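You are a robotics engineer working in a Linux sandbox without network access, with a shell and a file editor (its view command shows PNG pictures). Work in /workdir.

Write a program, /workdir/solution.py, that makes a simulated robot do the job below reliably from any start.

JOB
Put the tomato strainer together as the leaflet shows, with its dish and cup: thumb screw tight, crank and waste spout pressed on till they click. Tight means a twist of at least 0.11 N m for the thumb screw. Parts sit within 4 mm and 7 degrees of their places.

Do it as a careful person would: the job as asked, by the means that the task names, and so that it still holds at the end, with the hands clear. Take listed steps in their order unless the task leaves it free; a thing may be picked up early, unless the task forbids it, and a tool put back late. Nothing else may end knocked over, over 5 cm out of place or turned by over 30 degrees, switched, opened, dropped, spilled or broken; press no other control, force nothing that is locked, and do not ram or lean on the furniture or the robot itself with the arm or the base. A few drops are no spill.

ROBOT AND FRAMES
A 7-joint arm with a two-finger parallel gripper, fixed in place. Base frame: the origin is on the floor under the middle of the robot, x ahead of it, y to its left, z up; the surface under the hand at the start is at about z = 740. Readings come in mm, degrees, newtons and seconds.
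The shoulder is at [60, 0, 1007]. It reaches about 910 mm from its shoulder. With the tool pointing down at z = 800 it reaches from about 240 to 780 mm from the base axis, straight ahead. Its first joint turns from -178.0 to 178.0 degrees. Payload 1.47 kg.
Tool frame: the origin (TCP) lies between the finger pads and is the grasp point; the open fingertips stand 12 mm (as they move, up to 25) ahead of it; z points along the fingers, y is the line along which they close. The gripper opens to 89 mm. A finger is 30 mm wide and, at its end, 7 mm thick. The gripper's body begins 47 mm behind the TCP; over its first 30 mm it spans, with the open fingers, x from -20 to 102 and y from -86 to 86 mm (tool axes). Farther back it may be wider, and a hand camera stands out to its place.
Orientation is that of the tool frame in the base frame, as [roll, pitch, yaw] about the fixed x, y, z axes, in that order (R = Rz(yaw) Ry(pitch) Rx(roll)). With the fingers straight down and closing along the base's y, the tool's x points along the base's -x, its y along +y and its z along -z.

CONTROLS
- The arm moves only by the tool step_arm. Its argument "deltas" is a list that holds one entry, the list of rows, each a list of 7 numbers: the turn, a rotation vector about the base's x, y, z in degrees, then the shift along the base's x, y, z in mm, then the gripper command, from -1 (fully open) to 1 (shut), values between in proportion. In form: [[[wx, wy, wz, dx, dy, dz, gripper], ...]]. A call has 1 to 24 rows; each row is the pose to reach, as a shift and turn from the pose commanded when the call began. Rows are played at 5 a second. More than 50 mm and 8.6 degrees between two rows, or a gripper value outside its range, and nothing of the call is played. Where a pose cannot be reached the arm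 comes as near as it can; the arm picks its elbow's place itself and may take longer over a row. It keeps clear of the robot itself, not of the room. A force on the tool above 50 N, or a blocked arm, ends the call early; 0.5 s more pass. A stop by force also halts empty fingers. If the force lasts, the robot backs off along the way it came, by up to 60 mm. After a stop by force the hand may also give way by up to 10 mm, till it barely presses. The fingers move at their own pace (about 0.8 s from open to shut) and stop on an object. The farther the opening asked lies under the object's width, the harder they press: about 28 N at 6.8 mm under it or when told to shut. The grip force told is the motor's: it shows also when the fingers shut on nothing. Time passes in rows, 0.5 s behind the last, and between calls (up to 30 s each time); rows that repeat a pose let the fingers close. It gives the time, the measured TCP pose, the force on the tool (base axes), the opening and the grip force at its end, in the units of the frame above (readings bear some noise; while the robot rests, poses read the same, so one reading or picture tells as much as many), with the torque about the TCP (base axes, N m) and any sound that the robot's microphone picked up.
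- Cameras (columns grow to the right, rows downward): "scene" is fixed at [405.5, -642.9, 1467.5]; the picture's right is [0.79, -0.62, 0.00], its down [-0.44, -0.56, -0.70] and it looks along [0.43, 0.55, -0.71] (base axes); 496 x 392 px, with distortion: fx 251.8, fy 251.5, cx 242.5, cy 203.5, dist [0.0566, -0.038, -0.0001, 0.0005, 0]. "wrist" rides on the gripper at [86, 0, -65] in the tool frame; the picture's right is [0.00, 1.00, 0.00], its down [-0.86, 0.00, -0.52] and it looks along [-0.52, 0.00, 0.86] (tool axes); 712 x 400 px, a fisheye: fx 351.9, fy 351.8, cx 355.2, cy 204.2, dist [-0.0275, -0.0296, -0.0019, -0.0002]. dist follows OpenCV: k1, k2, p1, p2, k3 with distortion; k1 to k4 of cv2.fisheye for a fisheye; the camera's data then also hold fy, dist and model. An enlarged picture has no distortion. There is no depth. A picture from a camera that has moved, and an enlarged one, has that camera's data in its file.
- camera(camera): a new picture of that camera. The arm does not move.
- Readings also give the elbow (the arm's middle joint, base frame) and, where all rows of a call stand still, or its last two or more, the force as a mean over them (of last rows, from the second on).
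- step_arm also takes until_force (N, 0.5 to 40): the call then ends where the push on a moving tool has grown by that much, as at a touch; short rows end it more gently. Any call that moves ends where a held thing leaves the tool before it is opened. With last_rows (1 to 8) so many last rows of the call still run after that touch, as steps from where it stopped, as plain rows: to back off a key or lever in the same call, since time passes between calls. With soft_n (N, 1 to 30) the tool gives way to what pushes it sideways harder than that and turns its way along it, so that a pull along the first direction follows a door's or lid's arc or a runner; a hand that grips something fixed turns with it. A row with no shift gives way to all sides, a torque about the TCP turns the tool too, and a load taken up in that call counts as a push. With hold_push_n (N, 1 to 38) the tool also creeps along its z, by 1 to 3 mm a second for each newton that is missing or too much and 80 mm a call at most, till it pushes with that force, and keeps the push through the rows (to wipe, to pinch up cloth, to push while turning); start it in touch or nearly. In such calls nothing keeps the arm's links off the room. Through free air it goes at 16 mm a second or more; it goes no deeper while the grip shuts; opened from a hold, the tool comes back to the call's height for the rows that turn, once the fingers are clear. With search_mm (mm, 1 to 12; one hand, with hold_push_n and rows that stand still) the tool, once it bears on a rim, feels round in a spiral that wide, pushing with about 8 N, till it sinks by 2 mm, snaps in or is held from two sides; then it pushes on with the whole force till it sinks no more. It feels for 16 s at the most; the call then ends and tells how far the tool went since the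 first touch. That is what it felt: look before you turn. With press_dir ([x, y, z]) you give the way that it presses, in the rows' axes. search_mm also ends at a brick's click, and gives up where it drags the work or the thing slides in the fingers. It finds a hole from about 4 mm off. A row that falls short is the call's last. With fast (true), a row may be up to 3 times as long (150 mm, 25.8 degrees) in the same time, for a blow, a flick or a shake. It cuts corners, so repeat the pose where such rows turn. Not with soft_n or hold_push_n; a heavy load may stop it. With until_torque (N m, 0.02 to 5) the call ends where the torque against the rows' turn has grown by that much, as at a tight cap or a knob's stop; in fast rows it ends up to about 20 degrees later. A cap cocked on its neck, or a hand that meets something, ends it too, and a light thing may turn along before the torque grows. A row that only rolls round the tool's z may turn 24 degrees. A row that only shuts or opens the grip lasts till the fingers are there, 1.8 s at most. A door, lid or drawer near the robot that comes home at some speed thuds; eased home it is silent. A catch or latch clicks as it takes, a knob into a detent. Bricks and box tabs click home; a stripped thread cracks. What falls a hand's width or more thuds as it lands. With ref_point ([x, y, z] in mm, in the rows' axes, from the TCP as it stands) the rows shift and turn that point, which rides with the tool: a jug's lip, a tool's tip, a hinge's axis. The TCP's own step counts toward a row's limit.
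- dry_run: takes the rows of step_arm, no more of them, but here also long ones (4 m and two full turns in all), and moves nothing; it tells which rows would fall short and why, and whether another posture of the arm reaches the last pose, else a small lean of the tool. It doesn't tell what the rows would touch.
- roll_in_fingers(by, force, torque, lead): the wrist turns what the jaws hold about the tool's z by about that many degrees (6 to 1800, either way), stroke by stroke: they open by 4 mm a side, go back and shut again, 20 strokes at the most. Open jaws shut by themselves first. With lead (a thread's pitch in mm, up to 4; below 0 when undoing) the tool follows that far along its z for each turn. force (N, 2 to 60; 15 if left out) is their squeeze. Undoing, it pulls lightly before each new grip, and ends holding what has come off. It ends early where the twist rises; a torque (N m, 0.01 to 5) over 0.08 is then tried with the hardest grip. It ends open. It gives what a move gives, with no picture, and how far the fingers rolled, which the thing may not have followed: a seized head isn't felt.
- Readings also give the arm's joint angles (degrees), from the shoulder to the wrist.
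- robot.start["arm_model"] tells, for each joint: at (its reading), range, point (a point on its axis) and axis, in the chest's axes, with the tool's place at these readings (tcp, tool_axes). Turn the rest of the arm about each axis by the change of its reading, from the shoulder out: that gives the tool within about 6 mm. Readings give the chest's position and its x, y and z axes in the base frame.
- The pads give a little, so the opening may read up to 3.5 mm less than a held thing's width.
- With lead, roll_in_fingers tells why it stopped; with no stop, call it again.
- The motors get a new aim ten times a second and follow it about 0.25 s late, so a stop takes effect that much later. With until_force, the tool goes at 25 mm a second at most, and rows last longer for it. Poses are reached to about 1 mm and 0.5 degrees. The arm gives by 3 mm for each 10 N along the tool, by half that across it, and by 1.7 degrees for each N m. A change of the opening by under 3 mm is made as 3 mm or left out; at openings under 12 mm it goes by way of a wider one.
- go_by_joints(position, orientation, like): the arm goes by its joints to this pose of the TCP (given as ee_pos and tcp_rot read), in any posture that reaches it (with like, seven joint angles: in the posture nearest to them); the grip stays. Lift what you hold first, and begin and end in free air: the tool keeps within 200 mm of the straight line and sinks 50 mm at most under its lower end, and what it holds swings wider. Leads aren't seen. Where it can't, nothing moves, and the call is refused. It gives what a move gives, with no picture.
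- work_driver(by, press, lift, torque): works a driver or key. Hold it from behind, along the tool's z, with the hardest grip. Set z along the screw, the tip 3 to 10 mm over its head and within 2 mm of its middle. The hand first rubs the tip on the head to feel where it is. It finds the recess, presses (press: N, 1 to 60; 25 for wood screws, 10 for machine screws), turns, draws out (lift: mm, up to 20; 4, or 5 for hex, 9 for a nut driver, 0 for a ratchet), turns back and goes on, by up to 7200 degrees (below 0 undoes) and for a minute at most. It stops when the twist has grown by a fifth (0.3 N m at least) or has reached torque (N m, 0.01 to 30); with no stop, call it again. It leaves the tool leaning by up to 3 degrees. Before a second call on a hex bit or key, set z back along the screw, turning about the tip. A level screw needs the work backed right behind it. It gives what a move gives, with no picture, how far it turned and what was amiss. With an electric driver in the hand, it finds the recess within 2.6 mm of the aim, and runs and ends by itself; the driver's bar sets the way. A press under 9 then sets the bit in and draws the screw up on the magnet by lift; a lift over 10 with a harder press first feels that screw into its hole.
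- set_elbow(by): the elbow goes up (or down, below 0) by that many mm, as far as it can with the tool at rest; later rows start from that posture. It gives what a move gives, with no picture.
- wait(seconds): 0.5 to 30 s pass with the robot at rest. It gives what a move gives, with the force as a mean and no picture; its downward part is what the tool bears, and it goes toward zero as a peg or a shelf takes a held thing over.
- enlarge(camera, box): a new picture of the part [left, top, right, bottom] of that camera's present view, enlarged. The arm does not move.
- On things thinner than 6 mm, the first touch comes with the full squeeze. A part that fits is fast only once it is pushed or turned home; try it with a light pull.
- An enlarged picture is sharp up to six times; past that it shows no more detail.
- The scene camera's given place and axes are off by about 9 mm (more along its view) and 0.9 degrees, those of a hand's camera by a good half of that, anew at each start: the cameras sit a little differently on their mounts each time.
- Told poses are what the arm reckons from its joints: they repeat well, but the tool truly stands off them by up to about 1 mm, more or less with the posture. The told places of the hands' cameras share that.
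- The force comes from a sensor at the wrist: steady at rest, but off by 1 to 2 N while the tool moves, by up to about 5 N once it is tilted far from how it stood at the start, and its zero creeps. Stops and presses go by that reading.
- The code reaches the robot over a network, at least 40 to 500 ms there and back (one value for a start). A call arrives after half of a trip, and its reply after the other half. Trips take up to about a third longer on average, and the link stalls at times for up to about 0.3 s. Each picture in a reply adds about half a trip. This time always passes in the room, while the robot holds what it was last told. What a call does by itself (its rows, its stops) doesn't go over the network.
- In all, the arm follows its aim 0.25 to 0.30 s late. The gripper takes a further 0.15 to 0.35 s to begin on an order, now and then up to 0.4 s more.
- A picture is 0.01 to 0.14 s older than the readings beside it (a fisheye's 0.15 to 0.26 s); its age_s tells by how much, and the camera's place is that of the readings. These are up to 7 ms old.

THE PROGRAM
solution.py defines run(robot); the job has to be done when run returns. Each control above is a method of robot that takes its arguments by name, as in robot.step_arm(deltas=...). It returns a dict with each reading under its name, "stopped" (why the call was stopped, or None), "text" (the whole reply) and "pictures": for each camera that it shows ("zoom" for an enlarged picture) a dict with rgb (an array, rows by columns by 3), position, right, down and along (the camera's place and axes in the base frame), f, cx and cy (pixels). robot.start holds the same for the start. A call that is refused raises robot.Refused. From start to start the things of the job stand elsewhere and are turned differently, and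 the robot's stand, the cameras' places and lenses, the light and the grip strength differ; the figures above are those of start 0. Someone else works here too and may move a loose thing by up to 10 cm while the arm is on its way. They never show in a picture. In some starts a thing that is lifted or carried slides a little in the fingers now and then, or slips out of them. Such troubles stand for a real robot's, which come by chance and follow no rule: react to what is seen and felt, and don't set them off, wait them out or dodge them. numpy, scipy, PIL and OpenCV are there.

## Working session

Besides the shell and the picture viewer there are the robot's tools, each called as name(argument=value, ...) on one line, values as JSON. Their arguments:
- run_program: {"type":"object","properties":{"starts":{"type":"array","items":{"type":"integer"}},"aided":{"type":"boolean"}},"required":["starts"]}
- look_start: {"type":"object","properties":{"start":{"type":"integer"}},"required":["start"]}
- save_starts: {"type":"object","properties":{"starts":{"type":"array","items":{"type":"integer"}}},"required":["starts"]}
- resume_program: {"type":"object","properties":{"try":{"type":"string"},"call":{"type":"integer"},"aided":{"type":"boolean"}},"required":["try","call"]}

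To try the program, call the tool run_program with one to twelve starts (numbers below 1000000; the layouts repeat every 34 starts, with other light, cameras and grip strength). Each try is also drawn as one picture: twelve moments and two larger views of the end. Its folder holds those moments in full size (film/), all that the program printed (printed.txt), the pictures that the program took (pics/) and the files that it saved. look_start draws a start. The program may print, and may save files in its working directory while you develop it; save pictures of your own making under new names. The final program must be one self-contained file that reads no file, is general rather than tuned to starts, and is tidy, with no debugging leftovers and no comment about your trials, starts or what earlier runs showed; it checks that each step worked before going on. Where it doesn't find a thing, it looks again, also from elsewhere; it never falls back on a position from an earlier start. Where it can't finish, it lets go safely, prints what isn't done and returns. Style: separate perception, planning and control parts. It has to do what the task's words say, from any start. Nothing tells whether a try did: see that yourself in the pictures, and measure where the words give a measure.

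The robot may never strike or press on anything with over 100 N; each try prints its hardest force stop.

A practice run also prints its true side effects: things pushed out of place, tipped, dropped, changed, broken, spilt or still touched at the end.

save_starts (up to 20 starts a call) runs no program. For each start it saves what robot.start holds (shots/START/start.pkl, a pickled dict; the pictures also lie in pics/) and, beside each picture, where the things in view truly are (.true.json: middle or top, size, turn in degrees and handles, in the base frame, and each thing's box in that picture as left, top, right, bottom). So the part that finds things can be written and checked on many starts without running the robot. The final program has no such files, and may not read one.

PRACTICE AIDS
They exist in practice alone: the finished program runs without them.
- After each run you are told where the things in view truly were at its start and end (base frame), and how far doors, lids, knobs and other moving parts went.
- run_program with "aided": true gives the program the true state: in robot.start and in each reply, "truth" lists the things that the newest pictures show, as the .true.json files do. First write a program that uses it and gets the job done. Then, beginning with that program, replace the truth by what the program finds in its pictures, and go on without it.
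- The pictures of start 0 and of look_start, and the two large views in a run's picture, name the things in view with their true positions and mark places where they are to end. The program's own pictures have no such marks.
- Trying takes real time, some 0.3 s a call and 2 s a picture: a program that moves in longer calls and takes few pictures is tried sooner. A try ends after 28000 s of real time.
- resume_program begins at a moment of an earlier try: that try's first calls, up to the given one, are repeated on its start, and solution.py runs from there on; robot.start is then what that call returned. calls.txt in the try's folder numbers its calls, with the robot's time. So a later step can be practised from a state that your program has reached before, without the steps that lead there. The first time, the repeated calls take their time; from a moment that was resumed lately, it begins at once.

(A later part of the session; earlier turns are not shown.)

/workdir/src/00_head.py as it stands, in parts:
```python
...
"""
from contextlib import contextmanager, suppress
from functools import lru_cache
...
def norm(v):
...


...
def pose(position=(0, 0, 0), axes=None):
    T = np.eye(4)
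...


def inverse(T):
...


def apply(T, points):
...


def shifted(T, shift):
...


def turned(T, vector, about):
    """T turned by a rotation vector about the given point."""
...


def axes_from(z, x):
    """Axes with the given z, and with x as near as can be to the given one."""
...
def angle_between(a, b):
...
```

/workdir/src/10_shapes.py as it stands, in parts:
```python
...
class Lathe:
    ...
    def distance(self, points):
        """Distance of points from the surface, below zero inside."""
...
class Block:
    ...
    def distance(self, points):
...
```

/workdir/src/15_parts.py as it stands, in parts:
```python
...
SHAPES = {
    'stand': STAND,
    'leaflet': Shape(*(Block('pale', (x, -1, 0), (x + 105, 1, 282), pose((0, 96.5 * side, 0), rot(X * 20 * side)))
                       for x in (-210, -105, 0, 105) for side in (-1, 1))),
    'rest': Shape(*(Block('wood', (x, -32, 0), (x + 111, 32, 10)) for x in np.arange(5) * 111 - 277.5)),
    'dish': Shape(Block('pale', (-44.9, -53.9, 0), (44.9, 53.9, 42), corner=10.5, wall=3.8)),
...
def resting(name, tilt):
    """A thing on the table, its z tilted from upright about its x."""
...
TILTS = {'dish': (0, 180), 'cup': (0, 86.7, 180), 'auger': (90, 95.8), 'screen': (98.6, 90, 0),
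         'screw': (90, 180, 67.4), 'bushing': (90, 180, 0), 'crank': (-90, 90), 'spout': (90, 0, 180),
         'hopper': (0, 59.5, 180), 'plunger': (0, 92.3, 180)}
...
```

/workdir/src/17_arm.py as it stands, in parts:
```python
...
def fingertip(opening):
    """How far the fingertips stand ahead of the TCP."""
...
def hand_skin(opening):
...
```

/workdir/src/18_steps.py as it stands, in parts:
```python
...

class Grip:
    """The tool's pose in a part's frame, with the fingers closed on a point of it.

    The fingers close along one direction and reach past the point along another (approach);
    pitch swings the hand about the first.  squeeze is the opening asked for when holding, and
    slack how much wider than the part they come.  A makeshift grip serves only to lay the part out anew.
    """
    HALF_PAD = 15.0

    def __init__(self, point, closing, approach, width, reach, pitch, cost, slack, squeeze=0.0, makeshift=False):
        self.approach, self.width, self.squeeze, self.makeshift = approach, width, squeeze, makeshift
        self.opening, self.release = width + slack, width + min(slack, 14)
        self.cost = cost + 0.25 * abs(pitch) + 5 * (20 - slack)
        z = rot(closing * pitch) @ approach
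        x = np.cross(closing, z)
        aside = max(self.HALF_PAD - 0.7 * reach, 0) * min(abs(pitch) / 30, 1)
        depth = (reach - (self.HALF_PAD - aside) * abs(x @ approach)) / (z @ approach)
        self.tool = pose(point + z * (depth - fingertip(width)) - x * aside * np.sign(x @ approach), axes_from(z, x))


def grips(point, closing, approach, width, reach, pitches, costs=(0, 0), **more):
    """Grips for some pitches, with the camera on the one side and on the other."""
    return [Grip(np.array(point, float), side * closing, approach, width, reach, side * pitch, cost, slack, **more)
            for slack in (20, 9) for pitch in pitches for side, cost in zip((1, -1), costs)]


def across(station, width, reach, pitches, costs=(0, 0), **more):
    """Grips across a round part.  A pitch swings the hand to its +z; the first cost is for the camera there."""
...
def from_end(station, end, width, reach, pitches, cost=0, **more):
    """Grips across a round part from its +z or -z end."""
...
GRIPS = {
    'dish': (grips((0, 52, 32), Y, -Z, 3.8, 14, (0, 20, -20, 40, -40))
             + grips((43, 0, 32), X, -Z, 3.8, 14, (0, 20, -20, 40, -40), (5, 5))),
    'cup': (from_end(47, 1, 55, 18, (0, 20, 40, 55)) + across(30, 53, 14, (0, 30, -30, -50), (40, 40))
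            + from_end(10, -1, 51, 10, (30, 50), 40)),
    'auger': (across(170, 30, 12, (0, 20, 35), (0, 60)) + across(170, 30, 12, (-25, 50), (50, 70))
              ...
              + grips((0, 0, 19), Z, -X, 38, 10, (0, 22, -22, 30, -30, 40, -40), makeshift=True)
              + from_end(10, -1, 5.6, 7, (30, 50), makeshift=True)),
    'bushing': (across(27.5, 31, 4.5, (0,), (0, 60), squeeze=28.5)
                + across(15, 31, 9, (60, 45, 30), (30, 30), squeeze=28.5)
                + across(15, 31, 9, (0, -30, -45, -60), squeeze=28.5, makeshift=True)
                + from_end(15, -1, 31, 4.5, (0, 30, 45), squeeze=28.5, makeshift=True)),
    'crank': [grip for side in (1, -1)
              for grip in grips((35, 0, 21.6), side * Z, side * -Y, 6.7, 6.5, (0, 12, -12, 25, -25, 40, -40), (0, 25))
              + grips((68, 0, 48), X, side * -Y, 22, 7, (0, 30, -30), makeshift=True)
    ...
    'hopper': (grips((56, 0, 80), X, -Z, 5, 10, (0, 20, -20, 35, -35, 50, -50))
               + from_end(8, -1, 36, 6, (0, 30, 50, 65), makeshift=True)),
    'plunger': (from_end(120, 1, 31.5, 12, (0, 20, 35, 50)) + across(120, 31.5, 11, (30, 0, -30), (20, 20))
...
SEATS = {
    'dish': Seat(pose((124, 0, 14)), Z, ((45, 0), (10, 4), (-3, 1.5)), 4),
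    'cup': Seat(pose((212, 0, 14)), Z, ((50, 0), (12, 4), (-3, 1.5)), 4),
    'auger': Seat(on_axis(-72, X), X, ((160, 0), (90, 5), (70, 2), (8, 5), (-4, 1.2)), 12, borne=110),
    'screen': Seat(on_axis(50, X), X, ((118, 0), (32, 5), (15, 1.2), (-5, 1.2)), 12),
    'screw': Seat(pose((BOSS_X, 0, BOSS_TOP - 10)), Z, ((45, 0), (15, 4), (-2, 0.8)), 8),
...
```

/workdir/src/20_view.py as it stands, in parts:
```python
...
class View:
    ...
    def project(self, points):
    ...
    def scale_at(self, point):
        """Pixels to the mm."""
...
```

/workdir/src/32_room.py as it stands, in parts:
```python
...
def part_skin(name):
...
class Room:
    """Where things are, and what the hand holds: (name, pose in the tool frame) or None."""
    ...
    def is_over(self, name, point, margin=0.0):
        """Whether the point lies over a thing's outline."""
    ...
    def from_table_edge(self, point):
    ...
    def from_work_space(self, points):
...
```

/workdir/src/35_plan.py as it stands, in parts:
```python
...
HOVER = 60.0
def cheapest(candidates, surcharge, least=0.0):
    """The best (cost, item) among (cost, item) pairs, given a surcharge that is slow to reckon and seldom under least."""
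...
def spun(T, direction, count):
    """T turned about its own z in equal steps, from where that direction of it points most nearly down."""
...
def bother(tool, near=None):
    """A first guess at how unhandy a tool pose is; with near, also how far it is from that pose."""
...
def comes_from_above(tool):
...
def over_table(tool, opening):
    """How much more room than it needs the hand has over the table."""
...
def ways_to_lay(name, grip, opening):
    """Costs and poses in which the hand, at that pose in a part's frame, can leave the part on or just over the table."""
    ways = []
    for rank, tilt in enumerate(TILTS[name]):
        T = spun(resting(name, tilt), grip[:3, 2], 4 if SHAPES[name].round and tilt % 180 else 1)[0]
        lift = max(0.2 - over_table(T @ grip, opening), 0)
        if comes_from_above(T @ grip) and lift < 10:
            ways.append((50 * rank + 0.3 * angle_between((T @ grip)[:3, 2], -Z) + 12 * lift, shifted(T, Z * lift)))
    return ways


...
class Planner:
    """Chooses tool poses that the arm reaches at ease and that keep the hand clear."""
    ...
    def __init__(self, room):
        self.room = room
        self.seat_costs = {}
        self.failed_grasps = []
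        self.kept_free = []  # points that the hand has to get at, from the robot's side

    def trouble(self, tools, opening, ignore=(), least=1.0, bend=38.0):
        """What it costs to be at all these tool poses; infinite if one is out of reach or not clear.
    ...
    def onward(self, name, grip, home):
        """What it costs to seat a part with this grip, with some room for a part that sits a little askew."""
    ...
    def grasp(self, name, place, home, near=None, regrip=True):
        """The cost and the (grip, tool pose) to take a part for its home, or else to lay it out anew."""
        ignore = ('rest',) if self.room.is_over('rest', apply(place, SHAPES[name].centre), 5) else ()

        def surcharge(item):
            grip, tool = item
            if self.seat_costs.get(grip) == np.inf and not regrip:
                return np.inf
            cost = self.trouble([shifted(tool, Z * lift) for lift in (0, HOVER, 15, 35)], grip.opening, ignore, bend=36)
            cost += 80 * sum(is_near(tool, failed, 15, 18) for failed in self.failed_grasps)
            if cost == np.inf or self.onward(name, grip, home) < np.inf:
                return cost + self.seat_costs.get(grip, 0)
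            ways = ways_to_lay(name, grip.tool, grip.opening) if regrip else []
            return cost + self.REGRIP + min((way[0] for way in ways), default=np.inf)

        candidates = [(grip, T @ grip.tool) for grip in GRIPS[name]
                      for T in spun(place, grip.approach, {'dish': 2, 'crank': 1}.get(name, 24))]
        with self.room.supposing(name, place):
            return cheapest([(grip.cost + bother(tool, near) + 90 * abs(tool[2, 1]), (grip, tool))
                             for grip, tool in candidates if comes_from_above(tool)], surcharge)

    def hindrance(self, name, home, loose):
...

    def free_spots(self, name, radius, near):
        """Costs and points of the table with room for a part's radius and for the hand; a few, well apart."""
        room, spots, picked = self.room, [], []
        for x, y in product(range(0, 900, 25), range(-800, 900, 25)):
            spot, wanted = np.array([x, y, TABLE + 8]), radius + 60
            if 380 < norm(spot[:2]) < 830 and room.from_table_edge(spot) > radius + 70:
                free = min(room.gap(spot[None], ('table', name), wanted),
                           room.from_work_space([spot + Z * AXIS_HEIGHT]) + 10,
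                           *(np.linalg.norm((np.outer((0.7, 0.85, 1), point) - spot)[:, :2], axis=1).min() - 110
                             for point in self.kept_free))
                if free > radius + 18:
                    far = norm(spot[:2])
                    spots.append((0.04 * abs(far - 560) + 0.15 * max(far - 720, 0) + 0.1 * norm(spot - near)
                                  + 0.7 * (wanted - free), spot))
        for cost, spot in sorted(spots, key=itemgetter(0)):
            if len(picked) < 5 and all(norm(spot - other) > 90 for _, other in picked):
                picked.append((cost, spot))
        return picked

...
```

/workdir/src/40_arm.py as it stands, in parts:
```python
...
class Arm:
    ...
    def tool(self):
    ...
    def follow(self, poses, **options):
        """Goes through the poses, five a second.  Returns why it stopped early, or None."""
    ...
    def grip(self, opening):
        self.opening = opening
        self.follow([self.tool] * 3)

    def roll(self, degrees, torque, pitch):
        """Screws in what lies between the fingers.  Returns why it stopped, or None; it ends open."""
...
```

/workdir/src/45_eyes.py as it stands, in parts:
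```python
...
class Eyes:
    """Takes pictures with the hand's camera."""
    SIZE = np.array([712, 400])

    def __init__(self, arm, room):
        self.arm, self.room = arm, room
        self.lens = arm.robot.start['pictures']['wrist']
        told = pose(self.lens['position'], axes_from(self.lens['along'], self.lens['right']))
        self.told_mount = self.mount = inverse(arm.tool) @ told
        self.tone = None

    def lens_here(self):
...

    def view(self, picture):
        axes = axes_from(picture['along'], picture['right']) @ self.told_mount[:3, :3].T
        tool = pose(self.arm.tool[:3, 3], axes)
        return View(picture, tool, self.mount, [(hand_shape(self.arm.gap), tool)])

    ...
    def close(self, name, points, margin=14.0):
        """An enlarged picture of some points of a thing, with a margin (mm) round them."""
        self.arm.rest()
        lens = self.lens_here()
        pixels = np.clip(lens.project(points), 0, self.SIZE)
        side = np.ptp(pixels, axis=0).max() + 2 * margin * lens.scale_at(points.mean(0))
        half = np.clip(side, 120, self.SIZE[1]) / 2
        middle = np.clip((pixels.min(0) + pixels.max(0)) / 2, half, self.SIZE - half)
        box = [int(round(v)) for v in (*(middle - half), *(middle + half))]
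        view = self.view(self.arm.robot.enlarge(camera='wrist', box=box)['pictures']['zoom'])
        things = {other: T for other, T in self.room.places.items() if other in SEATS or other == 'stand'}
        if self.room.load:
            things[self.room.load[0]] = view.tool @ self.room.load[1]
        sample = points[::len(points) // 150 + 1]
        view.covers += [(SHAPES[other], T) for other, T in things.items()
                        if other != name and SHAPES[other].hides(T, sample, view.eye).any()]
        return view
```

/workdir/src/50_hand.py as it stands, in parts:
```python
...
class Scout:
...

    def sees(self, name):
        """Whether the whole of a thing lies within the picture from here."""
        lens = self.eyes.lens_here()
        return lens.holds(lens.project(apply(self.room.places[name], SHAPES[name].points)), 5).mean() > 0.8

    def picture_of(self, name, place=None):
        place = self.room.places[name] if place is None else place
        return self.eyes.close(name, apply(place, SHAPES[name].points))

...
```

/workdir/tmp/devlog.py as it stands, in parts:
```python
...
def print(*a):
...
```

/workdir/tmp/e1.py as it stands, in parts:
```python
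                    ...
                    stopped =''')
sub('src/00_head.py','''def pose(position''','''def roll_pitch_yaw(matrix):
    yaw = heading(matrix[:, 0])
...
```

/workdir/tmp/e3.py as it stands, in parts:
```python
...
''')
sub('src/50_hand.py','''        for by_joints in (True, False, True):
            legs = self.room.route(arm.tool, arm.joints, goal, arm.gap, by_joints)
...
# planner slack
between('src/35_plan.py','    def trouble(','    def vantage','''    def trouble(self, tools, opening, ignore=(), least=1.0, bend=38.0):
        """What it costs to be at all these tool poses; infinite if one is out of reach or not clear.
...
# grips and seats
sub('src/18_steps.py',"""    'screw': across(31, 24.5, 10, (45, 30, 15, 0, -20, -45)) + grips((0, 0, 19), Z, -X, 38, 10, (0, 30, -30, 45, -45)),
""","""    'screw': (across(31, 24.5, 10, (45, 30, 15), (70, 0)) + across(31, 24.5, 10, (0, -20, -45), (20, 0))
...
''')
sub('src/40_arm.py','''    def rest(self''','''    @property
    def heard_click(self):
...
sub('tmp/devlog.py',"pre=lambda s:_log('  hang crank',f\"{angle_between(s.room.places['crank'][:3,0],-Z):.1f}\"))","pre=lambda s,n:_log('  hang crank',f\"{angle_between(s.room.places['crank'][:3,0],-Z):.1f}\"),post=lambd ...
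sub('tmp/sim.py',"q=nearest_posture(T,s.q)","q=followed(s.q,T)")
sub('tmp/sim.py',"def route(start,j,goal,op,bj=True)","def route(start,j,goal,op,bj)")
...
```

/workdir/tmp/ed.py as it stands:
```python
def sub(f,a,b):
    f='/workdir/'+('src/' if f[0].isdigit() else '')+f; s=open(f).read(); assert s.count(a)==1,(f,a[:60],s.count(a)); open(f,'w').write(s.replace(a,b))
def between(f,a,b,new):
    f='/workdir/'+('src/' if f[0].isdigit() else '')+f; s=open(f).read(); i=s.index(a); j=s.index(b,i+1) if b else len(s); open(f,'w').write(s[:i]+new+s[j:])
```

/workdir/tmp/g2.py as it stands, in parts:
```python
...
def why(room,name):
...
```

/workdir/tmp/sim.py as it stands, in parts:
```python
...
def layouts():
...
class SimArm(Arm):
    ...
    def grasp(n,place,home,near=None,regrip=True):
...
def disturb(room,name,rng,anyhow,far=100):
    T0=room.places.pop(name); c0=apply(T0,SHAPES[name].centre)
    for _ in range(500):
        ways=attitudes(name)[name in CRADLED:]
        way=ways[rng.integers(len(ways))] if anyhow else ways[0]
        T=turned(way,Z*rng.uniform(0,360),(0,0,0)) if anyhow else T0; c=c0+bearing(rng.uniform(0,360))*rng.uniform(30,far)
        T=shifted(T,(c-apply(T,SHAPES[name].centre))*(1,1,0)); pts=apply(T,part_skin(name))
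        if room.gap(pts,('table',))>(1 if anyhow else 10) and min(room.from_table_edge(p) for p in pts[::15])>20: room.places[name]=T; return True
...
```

```bash
cd /workdir/tmp && python3 - <<'E'
from ed import *
sub('15_parts.py',"'screw': (90, 180, 67.4)","'screw': (90, 180)")
between('45_eyes.py',"        pixels = np.clip(lens.project(points), 0, self.SIZE)","        view = self.view(self.arm.robot.enlarge",'''        pixels = np.clip(lens.project(points), *self.FIELD)
        half = np.maximum(np.ptp(pixels, axis=0) / 2 + margin * lens.scale_at(points.mean(0)), 60)
        middle = (pixels.min(0) + pixels.max(0)) / 2
        box = np.clip([middle - half, middle + half], *self.FIELD).round().astype(int).ravel().tolist()
''')
sub('45_eyes.py',"    SIZE = np.array([712, 400])\n","    FIELD = (75, 0), (635, 400)  # the part of the fisheye's picture that enlarges well\n")
sub('45_eyes.py','''    def view(self, picture):''','''    def sees(self, points):
        pixels = self.lens_here().project(points)
        return np.all(pixels == np.clip(pixels, *self.FIELD), axis=1).mean() > 0.8

    def view(self, picture):''')
between('50_hand.py','    def sees(self, name):','    def picture_of','''    def sees(self, name):
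        return self.eyes.sees(apply(self.room.places[name], SHAPES[name].points))

''')
sub('40_arm.py','''        self.opening = opening
        self.follow([self.tool] * 3)
''','''        self.opening = opening
        if self.follow([self.tool] * 3):
            self.follow([self.tool] * 3)
''')
sub('35_plan.py','''        ignore = ('rest',) if self.room.is_over('rest', apply(place, SHAPES[name].centre), 5) else ()
''','''        is_cradled = self.room.is_over('rest', apply(place, SHAPES[name].centre), 5)
        ignore = ('rest',) if is_cradled else ()
''')
sub('35_plan.py','''                             for grip, tool in candidates if comes_from_above(tool)], surcharge)''','''                             for grip, tool in candidates
                             if comes_from_above(tool) and not (is_cradled and abs(tool[2, 1]) > 0.3)], surcharge)''')
sub('35_plan.py','cost += 80 * sum(is_near','cost += 40 * sum(is_near')
E
cat /tmp/dropped1.log | tail -n +20; cat g2.py; grep -H "slipped" ../runs/0[2-9]*/log.txt | grep -v RESUME | cut -c1-120
```

```text
     FAIL dish at [ 624. -175.  761.] z [-0.  0. -1.]: Trying again: there is no way to grip the dish. | LOST dish
     FAIL auger at [511. 112. 759.] z [ 0.12  0.99 -0.1 ]: Trying again: there is no way to grip the auger. | LOST auger
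     FAIL bushing at [533. 269. 750.] z [-0. -0. -1.]: lay bushing
seed 5 layout 5 done 10 117s route 13s {} (cup x1) (spout x1)
     FAIL dish at [ 660. -259.  761.] z [-0. -0. -1.]: Trying again: there is no way to grip the dish. | LOST dish
     FAIL screw at [571. 513. 759.] z [-0.  0. -1.]: lay screw
     lay hopper
     FAIL bushing at [409. 293. 750.] z [ 0. -0. -1.]: lay bushing
seed 6 layout 6 done 10 86s route 12s {} (spout x1) (plunger x1)
     lay hopper
     FAIL bushing at [410. 261. 750.] z [0. 0. 1.]: Trying again: there is no way to grip the bushing. | LOST bushing
     FAIL hopper at [588. 486. 784.] z [ 0. -0. -1.]: lay hopper
seed 7 layout 7 done 10 72s route 5s {}
     FAIL dish at [ 655. -307.  761.] z [-0. -0. -1.]: Trying again: there is no way to grip the dish. | LOST dish
     FAIL screw at [649. 470. 759.] z [-0. -0. -1.]: lay screw
     lay plunger
     FAIL bushing at [543. 171. 750.] z [0. 0. 1.]: Trying again: there is no way to grip the bushing. | LOST bushing
     FAIL hopper at [808. 145. 778.] z [-0.51  0.7   0.51]: Trying again: there is no way to grip the hopper. | LOST hopper
     FAIL plunger at [631. 262. 804.] z [-0. -0. -1.]: lay plunger
seed 8 layout 8 done 10 31s route 12s {} (cup x1) (spout x1)
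     FAIL screw at [632. 694. 759.] z [ 0. -0. -1.]: Trying again: there is no way to grip the screw. | LOST screw
     lay hopper
     FAIL bushing at [543. 348. 750.] z [0. 0. 1.]: Trying again: there is no way to grip the bushing. | LOST bushing
from sim import *
from collections import Counter
def why(room,name):
    place=room.places[name]; pl=Planner(room); home=room.places['stand']@SEATS[name].home; out=[]
    for i,g in enumerate(GRIPS[name]):
        for T in spun(place,g.approach,{'dish':2,'crank':1}.get(name,24)):
            tool=T@g.tool
            if not comes_from_above(tool) or over_table(tool,g.opening)<0: continue
            r=None
            for lift in (0,HOVER,15,35):
                t=shifted(tool,Z*lift); q=best_posture(t)
                if q is None or q[3]<38: r='reach'; break
                for n in room.places:
                    c=room.clearance(t,g.opening,q,['table']+[o for o in room.places if o!=n],False)
                    if c<1: r=f'{n}{c:.0f}@{lift}'
                if r: break
            if not r: r='ok' if pl.onward(name,g,home)<np.inf else ('lay' if ways_to_lay(name,g.tool,g.opening) else 'NOLAY')
            l,f=lean_and_facing(tool); out.append(f'#{i} l{norm(l):.0f}>{heading(tool[:3,2]):.0f} f{f:.0f}:{r}')
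    print(name,room.centre(name).round(),place[:3,2].round(2),{n:room.centre(n).round()[:2].tolist() for n in room.places if n!=name and norm(room.centre(n)-room.centre(name))<200}); print('   ','; '.join(out)[:int(os.environ.get("N",1500))] or 'no candidate')
if __name__=='__main__':
  for f in sys.argv[1:]:
    room=Room(); room.places,room.table,_,_=pickle.load(open(f,'rb')); why(room,f.split('_')[-1][:-4])
../runs/021_start2/log.txt:[113 207s] PRINT Trying again: the screen slipped out of the fingers.
../runs/022_start3/log.txt:[270 644s] PRINT Trying again: the bushing slipped out of the fingers.
../runs/023_start5/log.txt:[317 856s] PRINT Trying again: the crank slipped out of the fingers.
../runs/025_start5/log.txt:[257 699s] PRINT Trying again: the crank slipped out of the fingers.
../runs/028_start12/log.txt:[235 638s] PRINT Trying again: the crank slipped out of the fingers.
../runs/029_start14/log.txt:[227 545s] PRINT Trying again: the bushing slipped out of the fingers.
../runs/029_start14/log.txt:[257 598s] PRINT Trying again: the bushing slipped out of the fingers.
../runs/029_start16/log.txt:[216 513s] PRINT Trying again: the bushing slipped out of the fingers.
```

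```bash
cd /workdir/tmp && pkill -f sim.py; cat > ch.py <<'E'
from dev import *
for name in sys.argv[1:] or TILTS:
    for tilt in TILTS[name]:
        place=shifted(resting(name,tilt),(550,0,0)); out={}
        for i,g in enumerate(GRIPS[name]):
            best=None
            for T in spun(place,g.approach,{'dish':2,'crank':1}.get(name,24)):
                tool=T@g.tool
                if comes_from_above(tool) and over_table(tool,g.opening)>0:
                    own=SHAPES[name].distance(place,apply(tool,hand_skin(round(g.opening)))).min()
                    c=(round(angle_between(tool[:3,2],-Z)),round(own))
                    if best is None or c<best: best=c
            if best and g.opening-g.width>10:
                lays=[f'{angle_between(T[:3,2],Z):.0f}@{angle_between((T@g.tool)[:3,2],-Z):.0f}' for c,T in ways_to_lay(name,g.tool,g.opening)]
                out[i]=f"#{i}{'m' if g.makeshift else ''} l{best[0]}"+(f' OWN{best[1]}' if best[1]<1 else '')+'>'+','.join(lays)
        print(name,tilt,':','; '.join(v for k,v in out.items() if k%2==0))
E
python3 ch.py
```

```text
dish 0 : #0 l0>0@0; #2 l20>0@20; #4 l20>0@20; #6 l40>0@40; #8 l40>0@40; #20 l0>0@0; #22 l20>0@20; #24 l20>0@20; #26 l40>0@40; #28 l40>0@40
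dish 180 : 
cup 0 : #0 l0>0@0; #2 l20>0@20; #4 l40>0@40; #6 l55>0@55,87@32; #18 l60>0@60,87@27
cup 86.7 : #6 l32>0@55,87@32; #16 l3>87@3; #18 l27>0@60,87@27; #20 l33>87@33; #22 l53>87@53,180@40
cup 180 : #32 l30>180@30; #34 l50>87@43,180@50
auger 90 : #0 l0>90@0,96@6; #2 l20>90@20,96@26; #4 l35>90@35,96@41; #12 l25>90@25,96@19; #20m l0>90@0,96@6; #22m l30>90@30,96@36; #24m l30>90@30,96@24; #32m l0>90@0,96@6; #34m l30 OWN-1>90@30,96@24
auger 95.8 : #0 l6>90@0,96@6; #2 l26>90@20,96@26; #4 l41>90@35,96@41; #12 l19>90@25,96@19; #20m l6>90@0,96@6; #22m l36>90@30,96@36; #24m l24>90@30,96@24; #32m l6>90@0,96@6; #34m l24 OWN-1>90@30,96@24
screen 98.6 : #0 l9>99@9,90@0; #2 l29>99@29,90@20,0@70; #4 l44>99@44,90@35,0@55; #12 l9>99@9,90@0; #18 l21>99@21,90@30; #28m l9>99@9,90@0; #30m l21>99@21,90@30; #32m l41>99@41,90@50
screen 90 : #0 l0>99@9,90@0; #2 l20>99@29,90@20,0@70; #4 l35>99@44,90@35,0@55; #12 l0>99@9,90@0; #14 l45>90@45,0@45; #18 l30>99@21,90@30; #28m l0>99@9,90@0; #30m l30>99@21,90@30; #32m l50>99@41,90@50
screen 0 : #2 l70>99@29,90@20,0@70; #4 l55>99@44,90@35,0@55; #14 l45>90@45,0@45; #16 l30>0@30
screw 90 : #2 l30>90@30; #4 l22>90@22; #6 l15>90@15; #16 l0>90@0; #18 l12>90@12; #20 l22>90@22; #22 l32>90@32; #24 l45>90@45; #26 l60>90@60; #40m l0>90@0; #42m l7>90@0; #44m l7>90@0; #46m l0>90@0; #48m l0>90@0; #50m l5>90@0; #52m l5>90@0
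screw 180 : #68m l30>180@30; #70m l50>90@40,180@50
bushing 90 : #0 l0>90@0; #8 l30>90@30,0@60; #16m l0>90@0; #18m l30>90@30; #20m l45>90@45; #22m l60>90@60
bushing 180 : #32m l0>180@0; #34m l30>180@30; #36m l45>180@45
bushing 0 : 
crank -90 : #44 l0>90@0; #46 l12>90@12; #48 l12>90@12; #50 l25 OWN0>90@25; #52 l25>90@25; #54 l40>90@40; #56 l40>90@40; #72m l0>90@0; #74m l30>90@30; #76m l30>90@30; #84m l0>90@0
crank 90 : #0 l0>90@0; #2 l12>90@12; #4 l12>90@12; #6 l25 OWN0>90@25; #8 l25>90@25; #10 l40>90@40; #12 l40>90@40; #28m l0>90@0; #30m l30>90@30; #32m l30>90@30; #40m l0>90@0
spout 90 : #0 l0>90@0; #4 l25>90@25,0@65; #10 l25>90@25; #12 l45>90@45; #14 l60>90@60,180@30
spout 0 : #4 l65>90@25,0@65; #6 l45>90@45,0@45; #8 l30>0@30
spout 180 : #14 l30>90@60,180@30
hopper 0 : #0 l0>0@0,60@60; #2 l20>0@20,60@40; #4 l20>0@20,60@40; #6 l35>0@35,60@24; #8 l35>0@35,60@24; #10 l50>0@50,60@9; #12 l50>0@50,60@9
hopper 59.5 : #0 l60>0@0,60@60; #2 l40>0@20,60@40; #4 l40>0@20,60@40; #6 l24>0@35,60@24; #8 l24>0@35,60@24; #10 l9>0@50,60@9; #12 l9>0@50,60@9
hopper 180 : #28m l0>180@0; #30m l30>180@30; #32m l50>180@50; #34m l65>180@65
plunger 0 : #0 l0>0@0; #2 l20>0@20; #4 l35>0@35; #6 l50>0@50; #16 l60>0@60,92@32; #30m l60>0@60,92@32; #34m l40>0@40
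plunger 92.3 : #16 l32>0@60,92@32; #18 l2>92@2; #20 l28>92@28; #28m l2>92@2; #30m l32>0@60,92@32; #32m l28>92@28; #36m l48>92@48,180@40
plunger 180 : #36m l40>92@48,180@40
```

```bash
cd /workdir/tmp && python3 - <<'E'
from ed import *
between('18_steps.py','class Grip:','def grips(','''class Grip:
    """The tool's pose in a part's frame, with the fingers closed on a point of it.

    The fingers close along one direction and reach past the point along another (approach); pitch
    swings the hand about the first, and the point then lies to the leading corner of the pads, by
    aside at the most.  squeeze is the opening asked for when holding, and slack how much wider than
    the part the fingers come.  A makeshift grip serves only to lay the part out anew.
    """
    HALF_PAD = 15.0

    def __init__(self, point, closing, approach, width, reach, pitch, cost, slack, squeeze=0, aside=15, makeshift=False):
        self.approach, self.width, self.squeeze, self.makeshift = approach, width, squeeze, makeshift
        self.opening, self.release = width + slack, width + min(slack, 14)
        self.cost = cost + 0.25 * abs(pitch) + 5 * (20 - slack)
        z = rot(closing * pitch) @ approach
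        x = np.cross(closing, z)
        aside = np.clip(self.HALF_PAD - 0.7 * reach, 0, aside) * min(abs(pitch) / 30, 1)
        depth = (reach - (self.HALF_PAD - aside) * abs(x @ approach)) / (z @ approach)
        self.tool = pose(point + z * (depth - fingertip(width)) - x * aside * np.sign(x @ approach), axes_from(z, x))


''')
between('18_steps.py',"    'bushing': (across","    'crank': [grip",'''    'bushing': (across(27.5, 31, 4.5, (0,), (0, 60), squeeze=28.5)
                + from_end(16, 1, 31, 5.5, (60, 45, 30), 30, squeeze=28.5)
                + across(15, 31, 9, (0, 30, -30, -45, -60), squeeze=27, makeshift=True)
                + from_end(12, -1, 31, 7.5, (0, 30, 45, 55), squeeze=27, aside=7, makeshift=True)
                + from_end(17, 1, 31, 12, (0, 30, 45), squeeze=27, makeshift=True)),
''')
sub('18_steps.py',"from_end(8, -1, 36, 6, (0, 30, 50, 65), makeshift=True)","from_end(20, -1, 48, 8, (0, 50, 60, 68), aside=5, makeshift=True)")
E
python3 ch.py bushing hopper
```

```text
bushing 90 : #0 l0>90@0; #16m l0>90@0; #18m l30>90@30,0@60; #20m l30>90@30; #22m l45>90@45; #24m l60>90@60; #42m l35>90@35,180@55
bushing 180 : #36m l0>180@0; #38m l30>180@30; #40m l45>180@45; #42m l55>90@35,180@55
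bushing 0 : #4 l60>90@30,0@60; #6 l45>0@45; #8 l30>0@30; #52m l0>0@0; #54m l30>0@30; #56m l45>0@45
hopper 0 : #0 l0>0@0,60@60; #2 l20>0@20,60@40; #4 l20>0@20,60@40; #6 l35>0@35,60@24; #8 l35>0@35,60@24; #10 l50>0@50,60@9; #12 l50>0@50,60@9
hopper 59.5 : #0 l60>0@0,60@60; #2 l40>0@20,60@40; #4 l40>0@20,60@40; #6 l24>0@35,60@24; #8 l24>0@35,60@24; #10 l9>0@50,60@9; #12 l9>0@50,60@9
hopper 180 : #28m l0>180@0; #30m l50>180@50; #32m l60>180@60; #34m l68>180@68
```

```bash
cd /workdir/tmp && cat > c2.py <<'E'
from dev import *
def lifts(name,gs,tilts):
    for g in gs:
        out=[]
        for tilt in tilts:
            T=spun(resting(name,tilt),g.tool[:3,2],4 if tilt%180 else 1)[0]; t=T@g.tool
            pts=apply(t,hand_skin(round(g.opening))); low=apply(inverse(t),pts[pts[:,2].argmin()])
            out.append(f'{tilt}: lean {angle_between(t[:3,2],-Z):.0f} room {over_table(t,g.opening):.1f} at {low.round()}')
        print(name,g.opening,'own',round(SHAPES[name].distance(np.eye(4),apply(g.tool,hand_skin(round(g.opening)))).min()),' | '.join(out))
lifts('hopper',from_end(20,-1,48,8,(50,60,68,75),aside=5)[:8],(180,59.5))
lifts('hopper',from_end(8,-1,36,6,(60,68,75),aside=5)[:6],(180,59.5))
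lifts('bushing',from_end(12,-1,31,7.5,(30,45,55,62),aside=7)[:8:2],(180,90))
E
python3 c2.py
```

```text
hopper 68 own 9 180: lean 50 room 61.1 at [-16.  40.  19.] | 59.5: lean 70 room -61.1 at [116. -20. -62.]
hopper 68 own 9 180: lean 50 room 36.3 at [116. -20. -62.] | 59.5: lean 70 room 0.3 at [-58. -15. -82.]
hopper 68 own 9 180: lean 60 room 60.6 at [-16.  40.  19.] | 59.5: lean 61 room -38.1 at [116. -20. -62.]
hopper 68 own 9 180: lean 60 room 14.1 at [116. -20. -62.] | 59.5: lean 61 room 9.4 at [-16.  40.  19.]
hopper 68 own 8 180: lean 68 room 58.6 at [-58. -15. -82.] | 59.5: lean 52 room -17.5 at [116. -20. -62.]
hopper 68 own 8 180: lean 68 room -2.7 at [116. -20. -62.] | 59.5: lean 52 room 12.9 at [-16.  40.  19.]
hopper 68 own 9 180: lean 75 room 44.8 at [-58. -15. -82.] | 59.5: lean 46 room 2.5 at [116. -20. -62.]
hopper 68 own 9 180: lean 75 room -16.4 at [116. -20. -62.] | 59.5: lean 46 room 17.3 at [-16.  40.  19.]
hopper 56 own 7 180: lean 60 room 73.9 at [-16.  34.  22.] | 59.5: lean 61 room -41.6 at [116. -20. -62.]
hopper 56 own 7 180: lean 60 room 28.7 at [116. -20. -62.] | 59.5: lean 61 room 4.7 at [-16.  34.  22.]
hopper 56 own 7 180: lean 68 room 73.0 at [-58. -15. -82.] | 59.5: lean 52 room -19.6 at [116. -20. -62.]
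hopper 56 own 7 180: lean 68 room 11.8 at [116. -20. -62.] | 59.5: lean 52 room 9.2 at [-16.  34.  22.]
hopper 56 own 10 180: lean 75 room 59.1 at [-58. -15. -82.] | 59.5: lean 46 room 2.6 at [116. -20. -62.]
hopper 56 own 10 180: lean 75 room -2.1 at [116. -20. -62.] | 59.5: lean 46 room 15.7 at [-16.  34.  22.]
bushing 51 own 9 180: lean 30 room 2.1 at [-16. -32.  22.] | 90: lean 60 room -50.2 at [116. -20. -62.]
bushing 51 own 9 180: lean 45 room 1.6 at [-16.  32.  22.] | 90: lean 45 room -12.6 at [116. -20. -62.]
bushing 51 own 9 180: lean 55 room 1.3 at [-16.  32.  22.] | 90: lean 35 room 2.5 at [16. 32. 22.]
bushing 51 own 9 180: lean 62 room 1.1 at [-16.  32.  22.] | 90: lean 28 room 5.5 at [16. 32. 22.]
```

```bash
cd /workdir/tmp && python3 - <<'E'
from ed import *
sub('18_steps.py',"from_end(20, -1, 48, 8, (0, 50, 60, 68), aside=5, makeshift=True)","from_end(8, -1, 36, 6, (0, 56, 62, 68), aside=5, makeshift=True)")
sub('18_steps.py',"(0, 30, 45, 55), squeeze=27, aside=7","(0, 30, 45, 55, 62), squeeze=27, aside=7")
sub('35_plan.py',"ways.append((50 * rank +","ways.append((110 * rank +")
sub('35_plan.py',"        self.failed_grasps = []\n","        self.failed_grasps = []\n        self.layings = Counter()\n")
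sub('00_head.py',"from contextlib","from collections import Counter\nfrom contextlib")
sub('35_plan.py',"return cost + self.REGRIP + min(","return cost + self.REGRIP * (1 + self.layings[name]) + min(")
between('35_plan.py','    def free_spots(',None,'''    def room_at(self, name, points, enough):
        """How much room a part at these points leaves to other things, to the work and to the table's edge."""
        room = self.room
        lanes = [np.linalg.norm((points - point * share)[:, :2], axis=1).min() - 110
                 for point in self.kept_free for share in (0.7, 0.85, 1)]
        return min(room.gap(points, ('table', name), enough), room.from_work_space(points) + 10,
                   min(room.from_table_edge(point) for point in points) - 50, *lanes)

    def free_spots(self, name, radius, near):
        """Costs and points of the table with room for a part's radius and for the hand; a few, well apart."""
        spots, picked = [], []
        for x, y in product(range(0, 900, 25), range(-800, 900, 25)):
            spot, far, wanted = np.array([x, y, TABLE + 8]), np.hypot(x, y), radius + 60
            if 380 < far < 830 and self.room.from_table_edge(spot) > 0:
                free = self.room_at(name, np.array([spot, spot + Z * 60]), wanted)
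                if free > radius + 18:
                    spots.append((0.04 * abs(far - 560) + 0.15 * max(far - 720, 0) + 0.1 * norm(spot - near)
                                  + 0.7 * (wanted - free), spot))
        for cost, spot in sorted(spots, key=itemgetter(0)):
            if len(picked) < 6 and all(norm(spot - other) > 90 for _, other in picked):
                picked.append((cost, spot))
        return picked

    def laying(self, name, held, near, home, opening):
        """The tool pose that lays a part, held so, on the table where it is handy; or None."""
        grip, shape, candidates = inverse(held), SHAPES[name], []
        self.layings[name] += 1
        for unhandy, way in ways_to_lay(name, grip, opening):
            centre = apply(way, shape.centre)
            radius = np.linalg.norm((apply(way, shape.points) - centre)[:, :2], axis=1).max()
            for (cost, spot), yaw in product(self.free_spots(name, min(radius, 60), near), range(0, 360, 30)):
                T = shifted(turned(way, Z * yaw, centre), (spot - centre) * (1, 1, 0))
                candidates.append((cost + unhandy + 3 * bother(T @ grip), T))
        easiest = min(2 * self.REGRIP, *(other.cost + self.onward(name, other, home) for other in GRIPS[name]))

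        def surcharge(T):
            if self.room_at(name, apply(T, part_skin(name)), 15) < 15:
                return np.inf
            cost = self.trouble([shifted(T @ grip, Z * lift) for lift in (0, HOVER)], opening, (name,))
            return cost if cost == np.inf else cost + min(self.grasp(name, T, home, regrip=False)[0], 2 * self.REGRIP)

        T = cheapest(candidates, surcharge, least=easiest + 40)[1]
        return None if T is None else T @ grip


''')
sub('tmp/sim.py',"way=ways[rng.integers(len(ways))] if anyhow else ways[0]","way=ways[rng.integers(len(ways) if name!='dish' else 1)] if anyhow else ways[0]")
E
(OMP_NUM_THREADS=1 timeout 570 python3 sim.py dropped 0 2 4 6 8 > /tmp/dropped1.log 2>&1 &) ; OMP_NUM_THREADS=1 timeout 570 python3 sim.py dropped 1 3 5 7 9 > /tmp/dropped2.log 2>&1; cat /tmp/dropped[12].log
```

```text
Traceback (most recent call last):
  File "/workdir/tmp/sim.py", line 141, in <module>
    L=layouts(); only=os.environ.get('ONLY');
  File "/workdir/tmp/sim.py", line 14, in layouts
    L[s]=pickle.load(open(c,'rb'))
         ~~~~~~~~~~~^^^^^^^^^^^^^^
EOFError: Ran out of input
```

```bash
cd /workdir/tmp && sleep 5; OMP_NUM_THREADS=1 timeout 560 python3 sim.py dropped 1 3 5 7 9 > /tmp/dropped2.log 2>&1; cat /tmp/dropped[12].log
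```

```text
seed 0 layout 0 done 10 72s route 40s {'noline': 1} (auger x1) (bushing x2) (hopper x1)
     lay plunger
seed 2 layout 2 done 10 51s route 14s {} (bushing x2) (hopper x1)
seed 4 layout 4 done 10 144s route 100s {'noline': 2, 'nocurve': 1, 'noswing': 1} (cup x1) (auger x1) (bushing x1) (hopper x1) (plunger x1)
seed 6 layout 6 done 10 45s route 20s {} (auger x1) (spout x1)
     lay hopper
seed 8 layout 8 done 10 70s route 25s {} (cup x1) (screw x1) (bushing x1) (spout x1) (hopper x1)
     lay hopper
seed 1 layout 1 done 10 143s route 51s {'noline': 1, 'nocurve': 1} (cup x1) (plunger x1)
     FAIL screw at [490. 626. 759.] z [ 0. -0. -1.]: lay screw
     lay plunger
seed 3 layout 3 done 10 128s route 12s {} (crank x1) (spout x1) (plunger x1)
     FAIL screw at [495. 548. 759.] z [ 0.  0. -1.]: lay screw
     lay plunger
     FAIL hopper at [651. 366. 778.] z [0.63 0.58 0.51]: Trying again: there is no way to grip the hopper. | LOST hopper
seed 5 layout 5 done 10 64s route 24s {} (screw x1) (hopper x3) (plunger x1)
     lay hopper
     FAIL bushing at [481. 362. 756.] z [-0.99  0.11  0.  ]: Trying again: there is no way to grip the bushing. | LOST bushing
seed 7 layout 7 done 10 45s route 17s {} (cup x1) (bushing x1)
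     lay plunger
seed 9 layout 9 done 10 71s route 14s {} (cup x1) (auger x1) (screw x1) (spout x1) (plunger x2)
     lay hopper
     FAIL hopper at [781.  59. 778.] z [0.86 0.07 0.51]: Trying again: there is no way to grip the hopper. | LOST hopper
```

```bash
cd /workdir/tmp && N=900 python3 g2.py /tmp/fail_dropped3_hopper.pkl /tmp/fail_dropped9_hopper.pkl /tmp/fail_dropped5_bushing.pkl /tmp/fail_dropped3_screw.pkl; cat > c3.py <<'E'
from sim import *
L=layouts()
for s in (0,3,5,11,14):
    room=Room(); room.places,room.table=L[s]; pl=Planner(room)
    for n in list(SEATS)[:4]: room.places[n]=room.places['stand']@SEATS[n].home
    print(s,room.places['stand'][:3,3].round(),[(i,round(g.cost),round(pl.onward('screw',g,room.places['stand']@SEATS['screw'].home))) for i,g in enumerate(GRIPS['screw']) if g.opening-g.width>10 and pl.onward('screw',g,room.places['stand']@SEATS['screw'].home)<np.inf])
E
python3 c3.py
```

```text
hopper [651. 366. 778.] [0.63 0.58 0.51] {'plunger': [525.0, 475.0], 'bushing': [520.0, 260.0], 'crank': [518.0, 308.0]}
    #0 l59>-137 f-137:reach; #0 l59>-137 f-122:reach; #0 l59>-137 f-107:reach; #0 l59>-137 f13:reach; #0 l59>-137 f28:reach; #0 l59>-137 f193:reach; #0 l59>-137 f208:reach; #1 l59>-137 f58:reach; #1 l59>-137 f73:reach; #1 l59>-137 f193:reach; #1 l59>-137 f208:reach; #1 l59>-137 f-137:reach; #1 l59>-137 f-122:reach; #1 l59>-137 f-107:reach; #2 l43>-123 f18:reach; #2 l40>-130 f30:reach; #2 l39>-137 f43:reach; #2 l40>-145 f55:reach; #2 l43>-152 f67:reach; #3 l43>-123 f198:reach; #3 l40>-130 f210:reach; #3 l39>-137 f-137:reach; #3 l40>-145 f-125:reach; #3 l43>-152 f-113:reach; #4 l39>-137 f-137:reach; #4 l40>-145 f-125:reach; #4 l43>-152 f-113:reach; #4 l43>-123 f198:reach; #4 l40>-130 f210:reach; #5 l39>-137 f43:reach; #5 l40>-145 f55:reach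; #5 l43>-152 f67:reach; #5 l43>-123 f18:reach; #5 l40>-130 f30:reach; #6 l32>-105 f21:reach; #6 l27>-118 f32:reach; #6 l24>-137 f43:reach; #6 l27>-157 f53:r
hopper [781.  59. 778.] [0.86 0.07 0.51] {}
    #0 l59>-175 f185:reach; #0 l59>-175 f-160:reach; #0 l59>-175 f-145:reach; #0 l59>-175 f-25:reach; #0 l59>-175 f-10:reach; #0 l59>-175 f155:reach; #0 l59>-175 f170:reach; #1 l59>-175 f20:reach; #1 l59>-175 f35:reach; #1 l59>-175 f155:reach; #1 l59>-175 f170:reach; #1 l59>-175 f-175:reach; #1 l59>-175 f-160:reach; #1 l60>-175 f-145:reach; #2 l43>-161 f-20:reach; #2 l40>-167 f-7:reach; #2 l40>-175 f5:reach; #2 l40>177 f17:reach; #2 l43>170 f30:reach; #3 l43>-161 f160:reach; #3 l40>-167 f173:reach; #3 l40>-175 f-175:reach; #3 l40>177 f-163:reach; #3 l43>170 f-150:reach; #4 l40>-175 f185:reach; #4 l40>177 f-163:reach; #4 l43>170 f-150:reach; #4 l43>-161 f160:reach; #4 l40>-167 f173:reach; #5 l40>-175 f5:reach; #5 l40>177 f17:reach; #5 l43>170 f30:reach; #5 l43>-161 f-20:reach; #5 l40>-167 f-7:reach; #6 l32>-143 f-16:reach; #6 l27>-156 f-6:reach; #6 l24>-175 f5:reach; #6 l27>166 f15:reach; #6 
bushing [481. 362. 756.] [-0.99  0.11  0.  ] {'plunger': [517.0, 456.0], 'crank': [425.0, 422.0]}
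    #0 l0>129 f174:crank-2@0; #0 l15>-96 f174:crank-3@0; #0 l15>84 f174:rest-14@0; #1 l0>129 f-6:crank-2@0; #1 l15>-96 f-6:crank-3@0; #1 l15>84 f-6:rest-14@0; #2 l0>129 f174:rest-11@0; #2 l15>-96 f174:rest-9@0; #2 l15>84 f174:rest-13@0; #3 l0>129 f-6:rest-11@0; #3 l15>-96 f-6:rest-9@0; #3 l15>84 f-6:rest-13@0; #16 l0>129 f174:rest-17@0; #16 l15>-96 f174:rest-16@0; #16 l15>84 f174:rest-20@0; #17 l0>129 f-6:rest-17@0; #17 l15>-96 f-6:rest-16@0; #17 l15>84 f-6:rest-20@0; #18 l30>-6 f174:rest-17@0; #19 l30>-6 f-6:rest-17@0; #20 l30>174 f174:rest-17@0; #21 l30>174 f-6:auger-1@0; #22 l45>174 f174:rest-17@0; #24 l60>174 f174:reach; #26 l0>129 f174:rest-12@0; #26 l15>-96 f174:rest-11@0; #26 l15>84 f174:rest-16@0; #27 l0>129 f-6:rest-12@0; #27 l15>-96 f-6:rest-11@0; #27 l15>84 f-6:rest-16@0; #28 l30>-6 f174:rest-12@0; #29 l30>-6 f-6:rest-12@0; #30 l30>174 f174:rest-12@0; #31 l30>174 f-6:auger-1@0; #3
screw [495. 548. 759.] [ 0.  0. -1.] {'block': [350.0, 522.0]}
    #68 l30>142 f142:lay; #68 l30>127 f127:lay; #68 l30>112 f112:lay; #68 l30>97 f97:lay; #68 l30>82 f82:lay; #68 l30>67 f67:lay; #68 l30>52 f52:lay; #68 l30>37 f37:lay; #68 l30>22 f22:lay; #68 l30>7 f7:lay; #68 l30>-8 f-8:lay; #68 l30>-23 f-23:lay; #68 l30>-38 f-38:lay; #68 l30>-53 f-53:reach; #68 l30>-68 f-68:reach; #68 l30>-83 f-83:reach; #68 l30>-98 f-98:reach; #68 l30>-113 f-113:reach; #68 l30>-128 f-128:reach; #68 l30>-143 f217:reach; #68 l30>-158 f202:reach; #68 l30>-173 f187:reach; #68 l30>172 f172:reach; #68 l30>157 f157:reach; #69 l30>142 f-38:lay; #69 l30>127 f-53:lay; #69 l30>112 f-68:lay; #69 l30>97 f-83:lay; #69 l30>82 f-98:lay; #69 l30>67 f-113:lay; #69 l30>52 f-128:lay; #69 l30>37 f217:lay; #69 l30>22 f202:lay; #69 l30>7 f187:lay; #69 l30>-8 f172:lay; #69 l30>-23 f157:lay; #69 l30>-38 f142:lay; #69 l30>-53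 f127:reach; #69 l30>-68 f112:reach; #69 l30>-83 f97:reach; #69 l30>-98
0 [670. 170. 740.] [(0, 81, 19), (1, 11, 18), (2, 78, 12), (3, 8, 25), (4, 76, 13), (5, 6, 29), (6, 74, 14), (7, 4, 31), (16, 20, 32), (17, 0, 48)]
3 [520. 219. 740.] [(0, 81, 18), (1, 11, 15), (2, 78, 22), (3, 8, 20), (4, 76, 20), (5, 6, 22), (6, 74, 21), (7, 4, 22), (16, 20, 30), (17, 0, 46)]
5 [621. 269. 740.] [(0, 81, 20), (1, 11, 18), (2, 78, 12), (3, 8, 24), (4, 76, 13), (5, 6, 26), (6, 74, 14), (7, 4, 32), (16, 20, 26), (17, 0, 44)]
11 [670. 120. 740.] [(0, 81, 18), (1, 11, 20), (2, 78, 12), (3, 8, 23), (4, 76, 14), (5, 6, 28), (6, 74, 14), (7, 4, 33), (16, 20, 42), (17, 0, 49)]
14 [570.  70. 740.] [(0, 81, 14), (1, 11, 16), (2, 78, 16), (3, 8, 20), (4, 76, 16), (5, 6, 23), (6, 74, 17), (7, 4, 30), (16, 20, 46), (17, 0, 45)]
```

```bash
cd /workdir/tmp && N=90000 python3 g2.py /tmp/fail_dropped3_hopper.pkl /tmp/fail_dropped9_hopper.pkl | tr ';' '\n' | grep -E "#(2[89]|3[0-9]|4[0-9]) |^hopper" | tr '\n' ';' | cut -c1-1500; echo; cat >> c2.py <<'E'
print()
lifts('screw',from_end(10,-1,5.6,7,(30,45,55,62),aside=7)[:8],(180,90))
lifts('screw',from_end(28,-1,24.5,8,(45,55,62),aside=7)[:6],(180,90))
E
python3 c2.py | tail -14
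```

```text
hopper [651. 366. 778.] [0.63 0.58 0.51] {'plunger': [525.0, 475.0], 'bushing': [520.0, 260.0], 'crank': [518.0, 308.0]}; #31 l65>43 f43:crank-8@0; #33 l59>43 f43:crank-1@0; #35 l54>25 f41:crank-4@0; #35 l52>43 f43:screen-3@0; #35 l54>60 f44:spout-40@0; #39 l65>43 f43:crank-8@0; #41 l59>43 f43:crank-1@0; #43 l54>25 f41:crank-4@0; #43 l52>43 f43:screen-3@0; #43 l54>60 f44:spout-40@0;hopper [781.  59. 778.] [0.86 0.07 0.51] {}; #31 l65>5 f5:spout-3@0; #33 l58>5 f5:spout-2@0; #35 l54>-12 f4:spout-3@0; #35 l52>5 f5:spout-3@0; #35 l54>22 f6:spout-3@0; #39 l65>5 f5:spout-3@0; #41 l58>5 f5:spout-2@0; #43 l54>-12 f4:spout-3@0; #43 l52>5 f5:spout-3@0; #43 l54>22 f6:spout-3@0;

screw 25.6 own 6 180: lean 30 room 19.5 at [-16.  19.  24.] | 90: lean 60 room -53.9 at [116. -20. -62.]
screw 25.6 own 6 180: lean 30 room 19.5 at [16. 19. 24.] | 90: lean 60 room -10.2 at [-16.  19.  24.]
screw 25.6 own 6 180: lean 45 room 19.4 at [-16.  19.  24.] | 90: lean 45 room -16.2 at [116. -20. -62.]
screw 25.6 own 6 180: lean 45 room 9.5 at [116. -20. -62.] | 90: lean 45 room -6.3 at [-16.  19.  24.]
screw 25.6 own 6 180: lean 55 room 19.4 at [-16.  19.  24.] | 90: lean 35 room -2.6 at [16. 19. 24.]
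screw 25.6 own 6 180: lean 55 room -13.2 at [116. -20. -62.] | 90: lean 35 room -2.6 at [-16.  19.  24.]
screw 25.6 own 6 180: lean 62 room 19.4 at [-16.  19.  24.] | 90: lean 28 room 0.5 at [16. 19. 24.]
screw 25.6 own 6 180: lean 62 room -28.6 at [116. -20. -62.] | 90: lean 28 room 0.5 at [-16.  19.  24.]
screw 44.5 own 10 180: lean 45 room 1.6 at [-16.  28.  23.] | 90: lean 45 room -16.8 at [116. -20. -62.]
screw 44.5 own 10 180: lean 45 room -9.1 at [116. -20. -62.] | 90: lean 45 room -6.1 at [-16.  28.  23.]
screw 44.5 own 10 180: lean 55 room 1.4 at [-16. -28.  23.] | 90: lean 35 room -2.6 at [16. 28. 23.]
screw 44.5 own 10 180: lean 55 room -31.9 at [116. -20. -62.] | 90: lean 35 room -2.6 at [-16.  28.  23.]
screw 44.5 own 10 180: lean 62 room 1.2 at [-16.  28.  23.] | 90: lean 28 room 0.1 at [16. 28. 23.]
screw 44.5 own 10 180: lean 62 room -47.4 at [116. -20. -62.] | 90: lean 28 room 0.1 at [-16.  28.  23.]
```

```bash
cd /workdir/tmp && python3 - <<'E'
from ed import *
sub('18_steps.py',"+ from_end(10, -1, 5.6, 7, (30, 50), makeshift=True)),","+ from_end(28, -1, 24.5, 8, (55, 62), aside=7, makeshift=True)),")
E
cat > c4.py <<'E'
from g2 import *
L=layouts()
for s in (5,15,13):
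    room=Room(); room.places,room.table=L[s]
    for n in list(SEATS)[:4]: room.places[n]=room.places['stand']@SEATS[n].home
    why(room,'screw')
E
N=90000 python3 c4.py | tr ';' '\n' | grep -E "#([0-9]|1[0-7]) |^screw" | tr '\n' ';' | sed 's/screw \[/\nscrew [/g'| cut -c1-1300; cd ..; python3 tmp/mont.py 2 712 runs/029_start5/o*_survey3.jpg runs/029_start15/o*_survey3.jpg
```

```text
screw [630. 538. 752.] [ 0.97 -0.22  0.  ] {'block': [452.0, 572.0], 'hopper': [762.0, 419.0], 'plunger': [517.0, 456.0]};    #1 l45>167 f167:reach; #2 l30>167 f-13:reach; #3 l30>167 f167:reach; #4 l22>167 f-13:reach; #5 l22>167 f167:reach; #6 l15>167 f-13:reach; #7 l15>167 f167:reach; #9 l45>167 f167:reach; #10 l30>167 f-13:reach; #11 l30>167 f167:reach; #12 l22>167 f-13:reach; #13 l22>167 f167:reach; #14 l15>167 f-13:reach; #15 l15>167 f167:reach; #16 l0>-58 f-13:reach; #17 l0>-58 f167:reach;
screw [497. 497. 752.] [0.29 0.96 0.  ] {'block': [538.0, 537.0], 'plunger': [435.0, 578.0], 'crank': [512.0, 338.0]};    #1 l45>-107 f-107:reach; #2 l30>-107 f73:reach; #3 l30>-107 f-107:reach; #4 l22>-107 f73:reach; #5 l22>-107 f-107:reach; #6 l15>-107 f73:reach; #7 l15>-107 f-107:reach; #9 l45>-107 f-107:reach; #10 l30>-107 f73:reach; #11 l30>-107 f-107:reach; #12 l22>-107 f73:reach; #13 l22>-107 f-107:reach; #14 l15>-107 f73:reach; #15 l15>-107 f-107:reach; #16 l0>28 f73:block-12@0; #17 l0>28 f-107:block-12@0;
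screw [401. 745. 752.] [-0.56  0.83  0.  ] {'block': [405.0, 614.0], 'plunger': [404.0, 646.0]};    #1 l45>-56 f-56:reach; #2 l30>-56 f124:reach; #3 l30>-56 f-56:reach; #4 l22>-56 f124:reach; #5 l22>-56 f-56:reach; #6 l15>-56 f124:reach; #7 l15>-56 f-56:reach; #9 l45>-56 f-56:reach; #10 l30>-56 f124:reach; #11 l30>-56 f-56:reach; #12 l22>-56 f124:reach; #13 l22>-56 f-56:reach; #14 l15>-56 f124:reach; #15 l15>-56 f-56:reach; #16 l0>79 f124:reach; #17 l0>79 f-56:reach;
```

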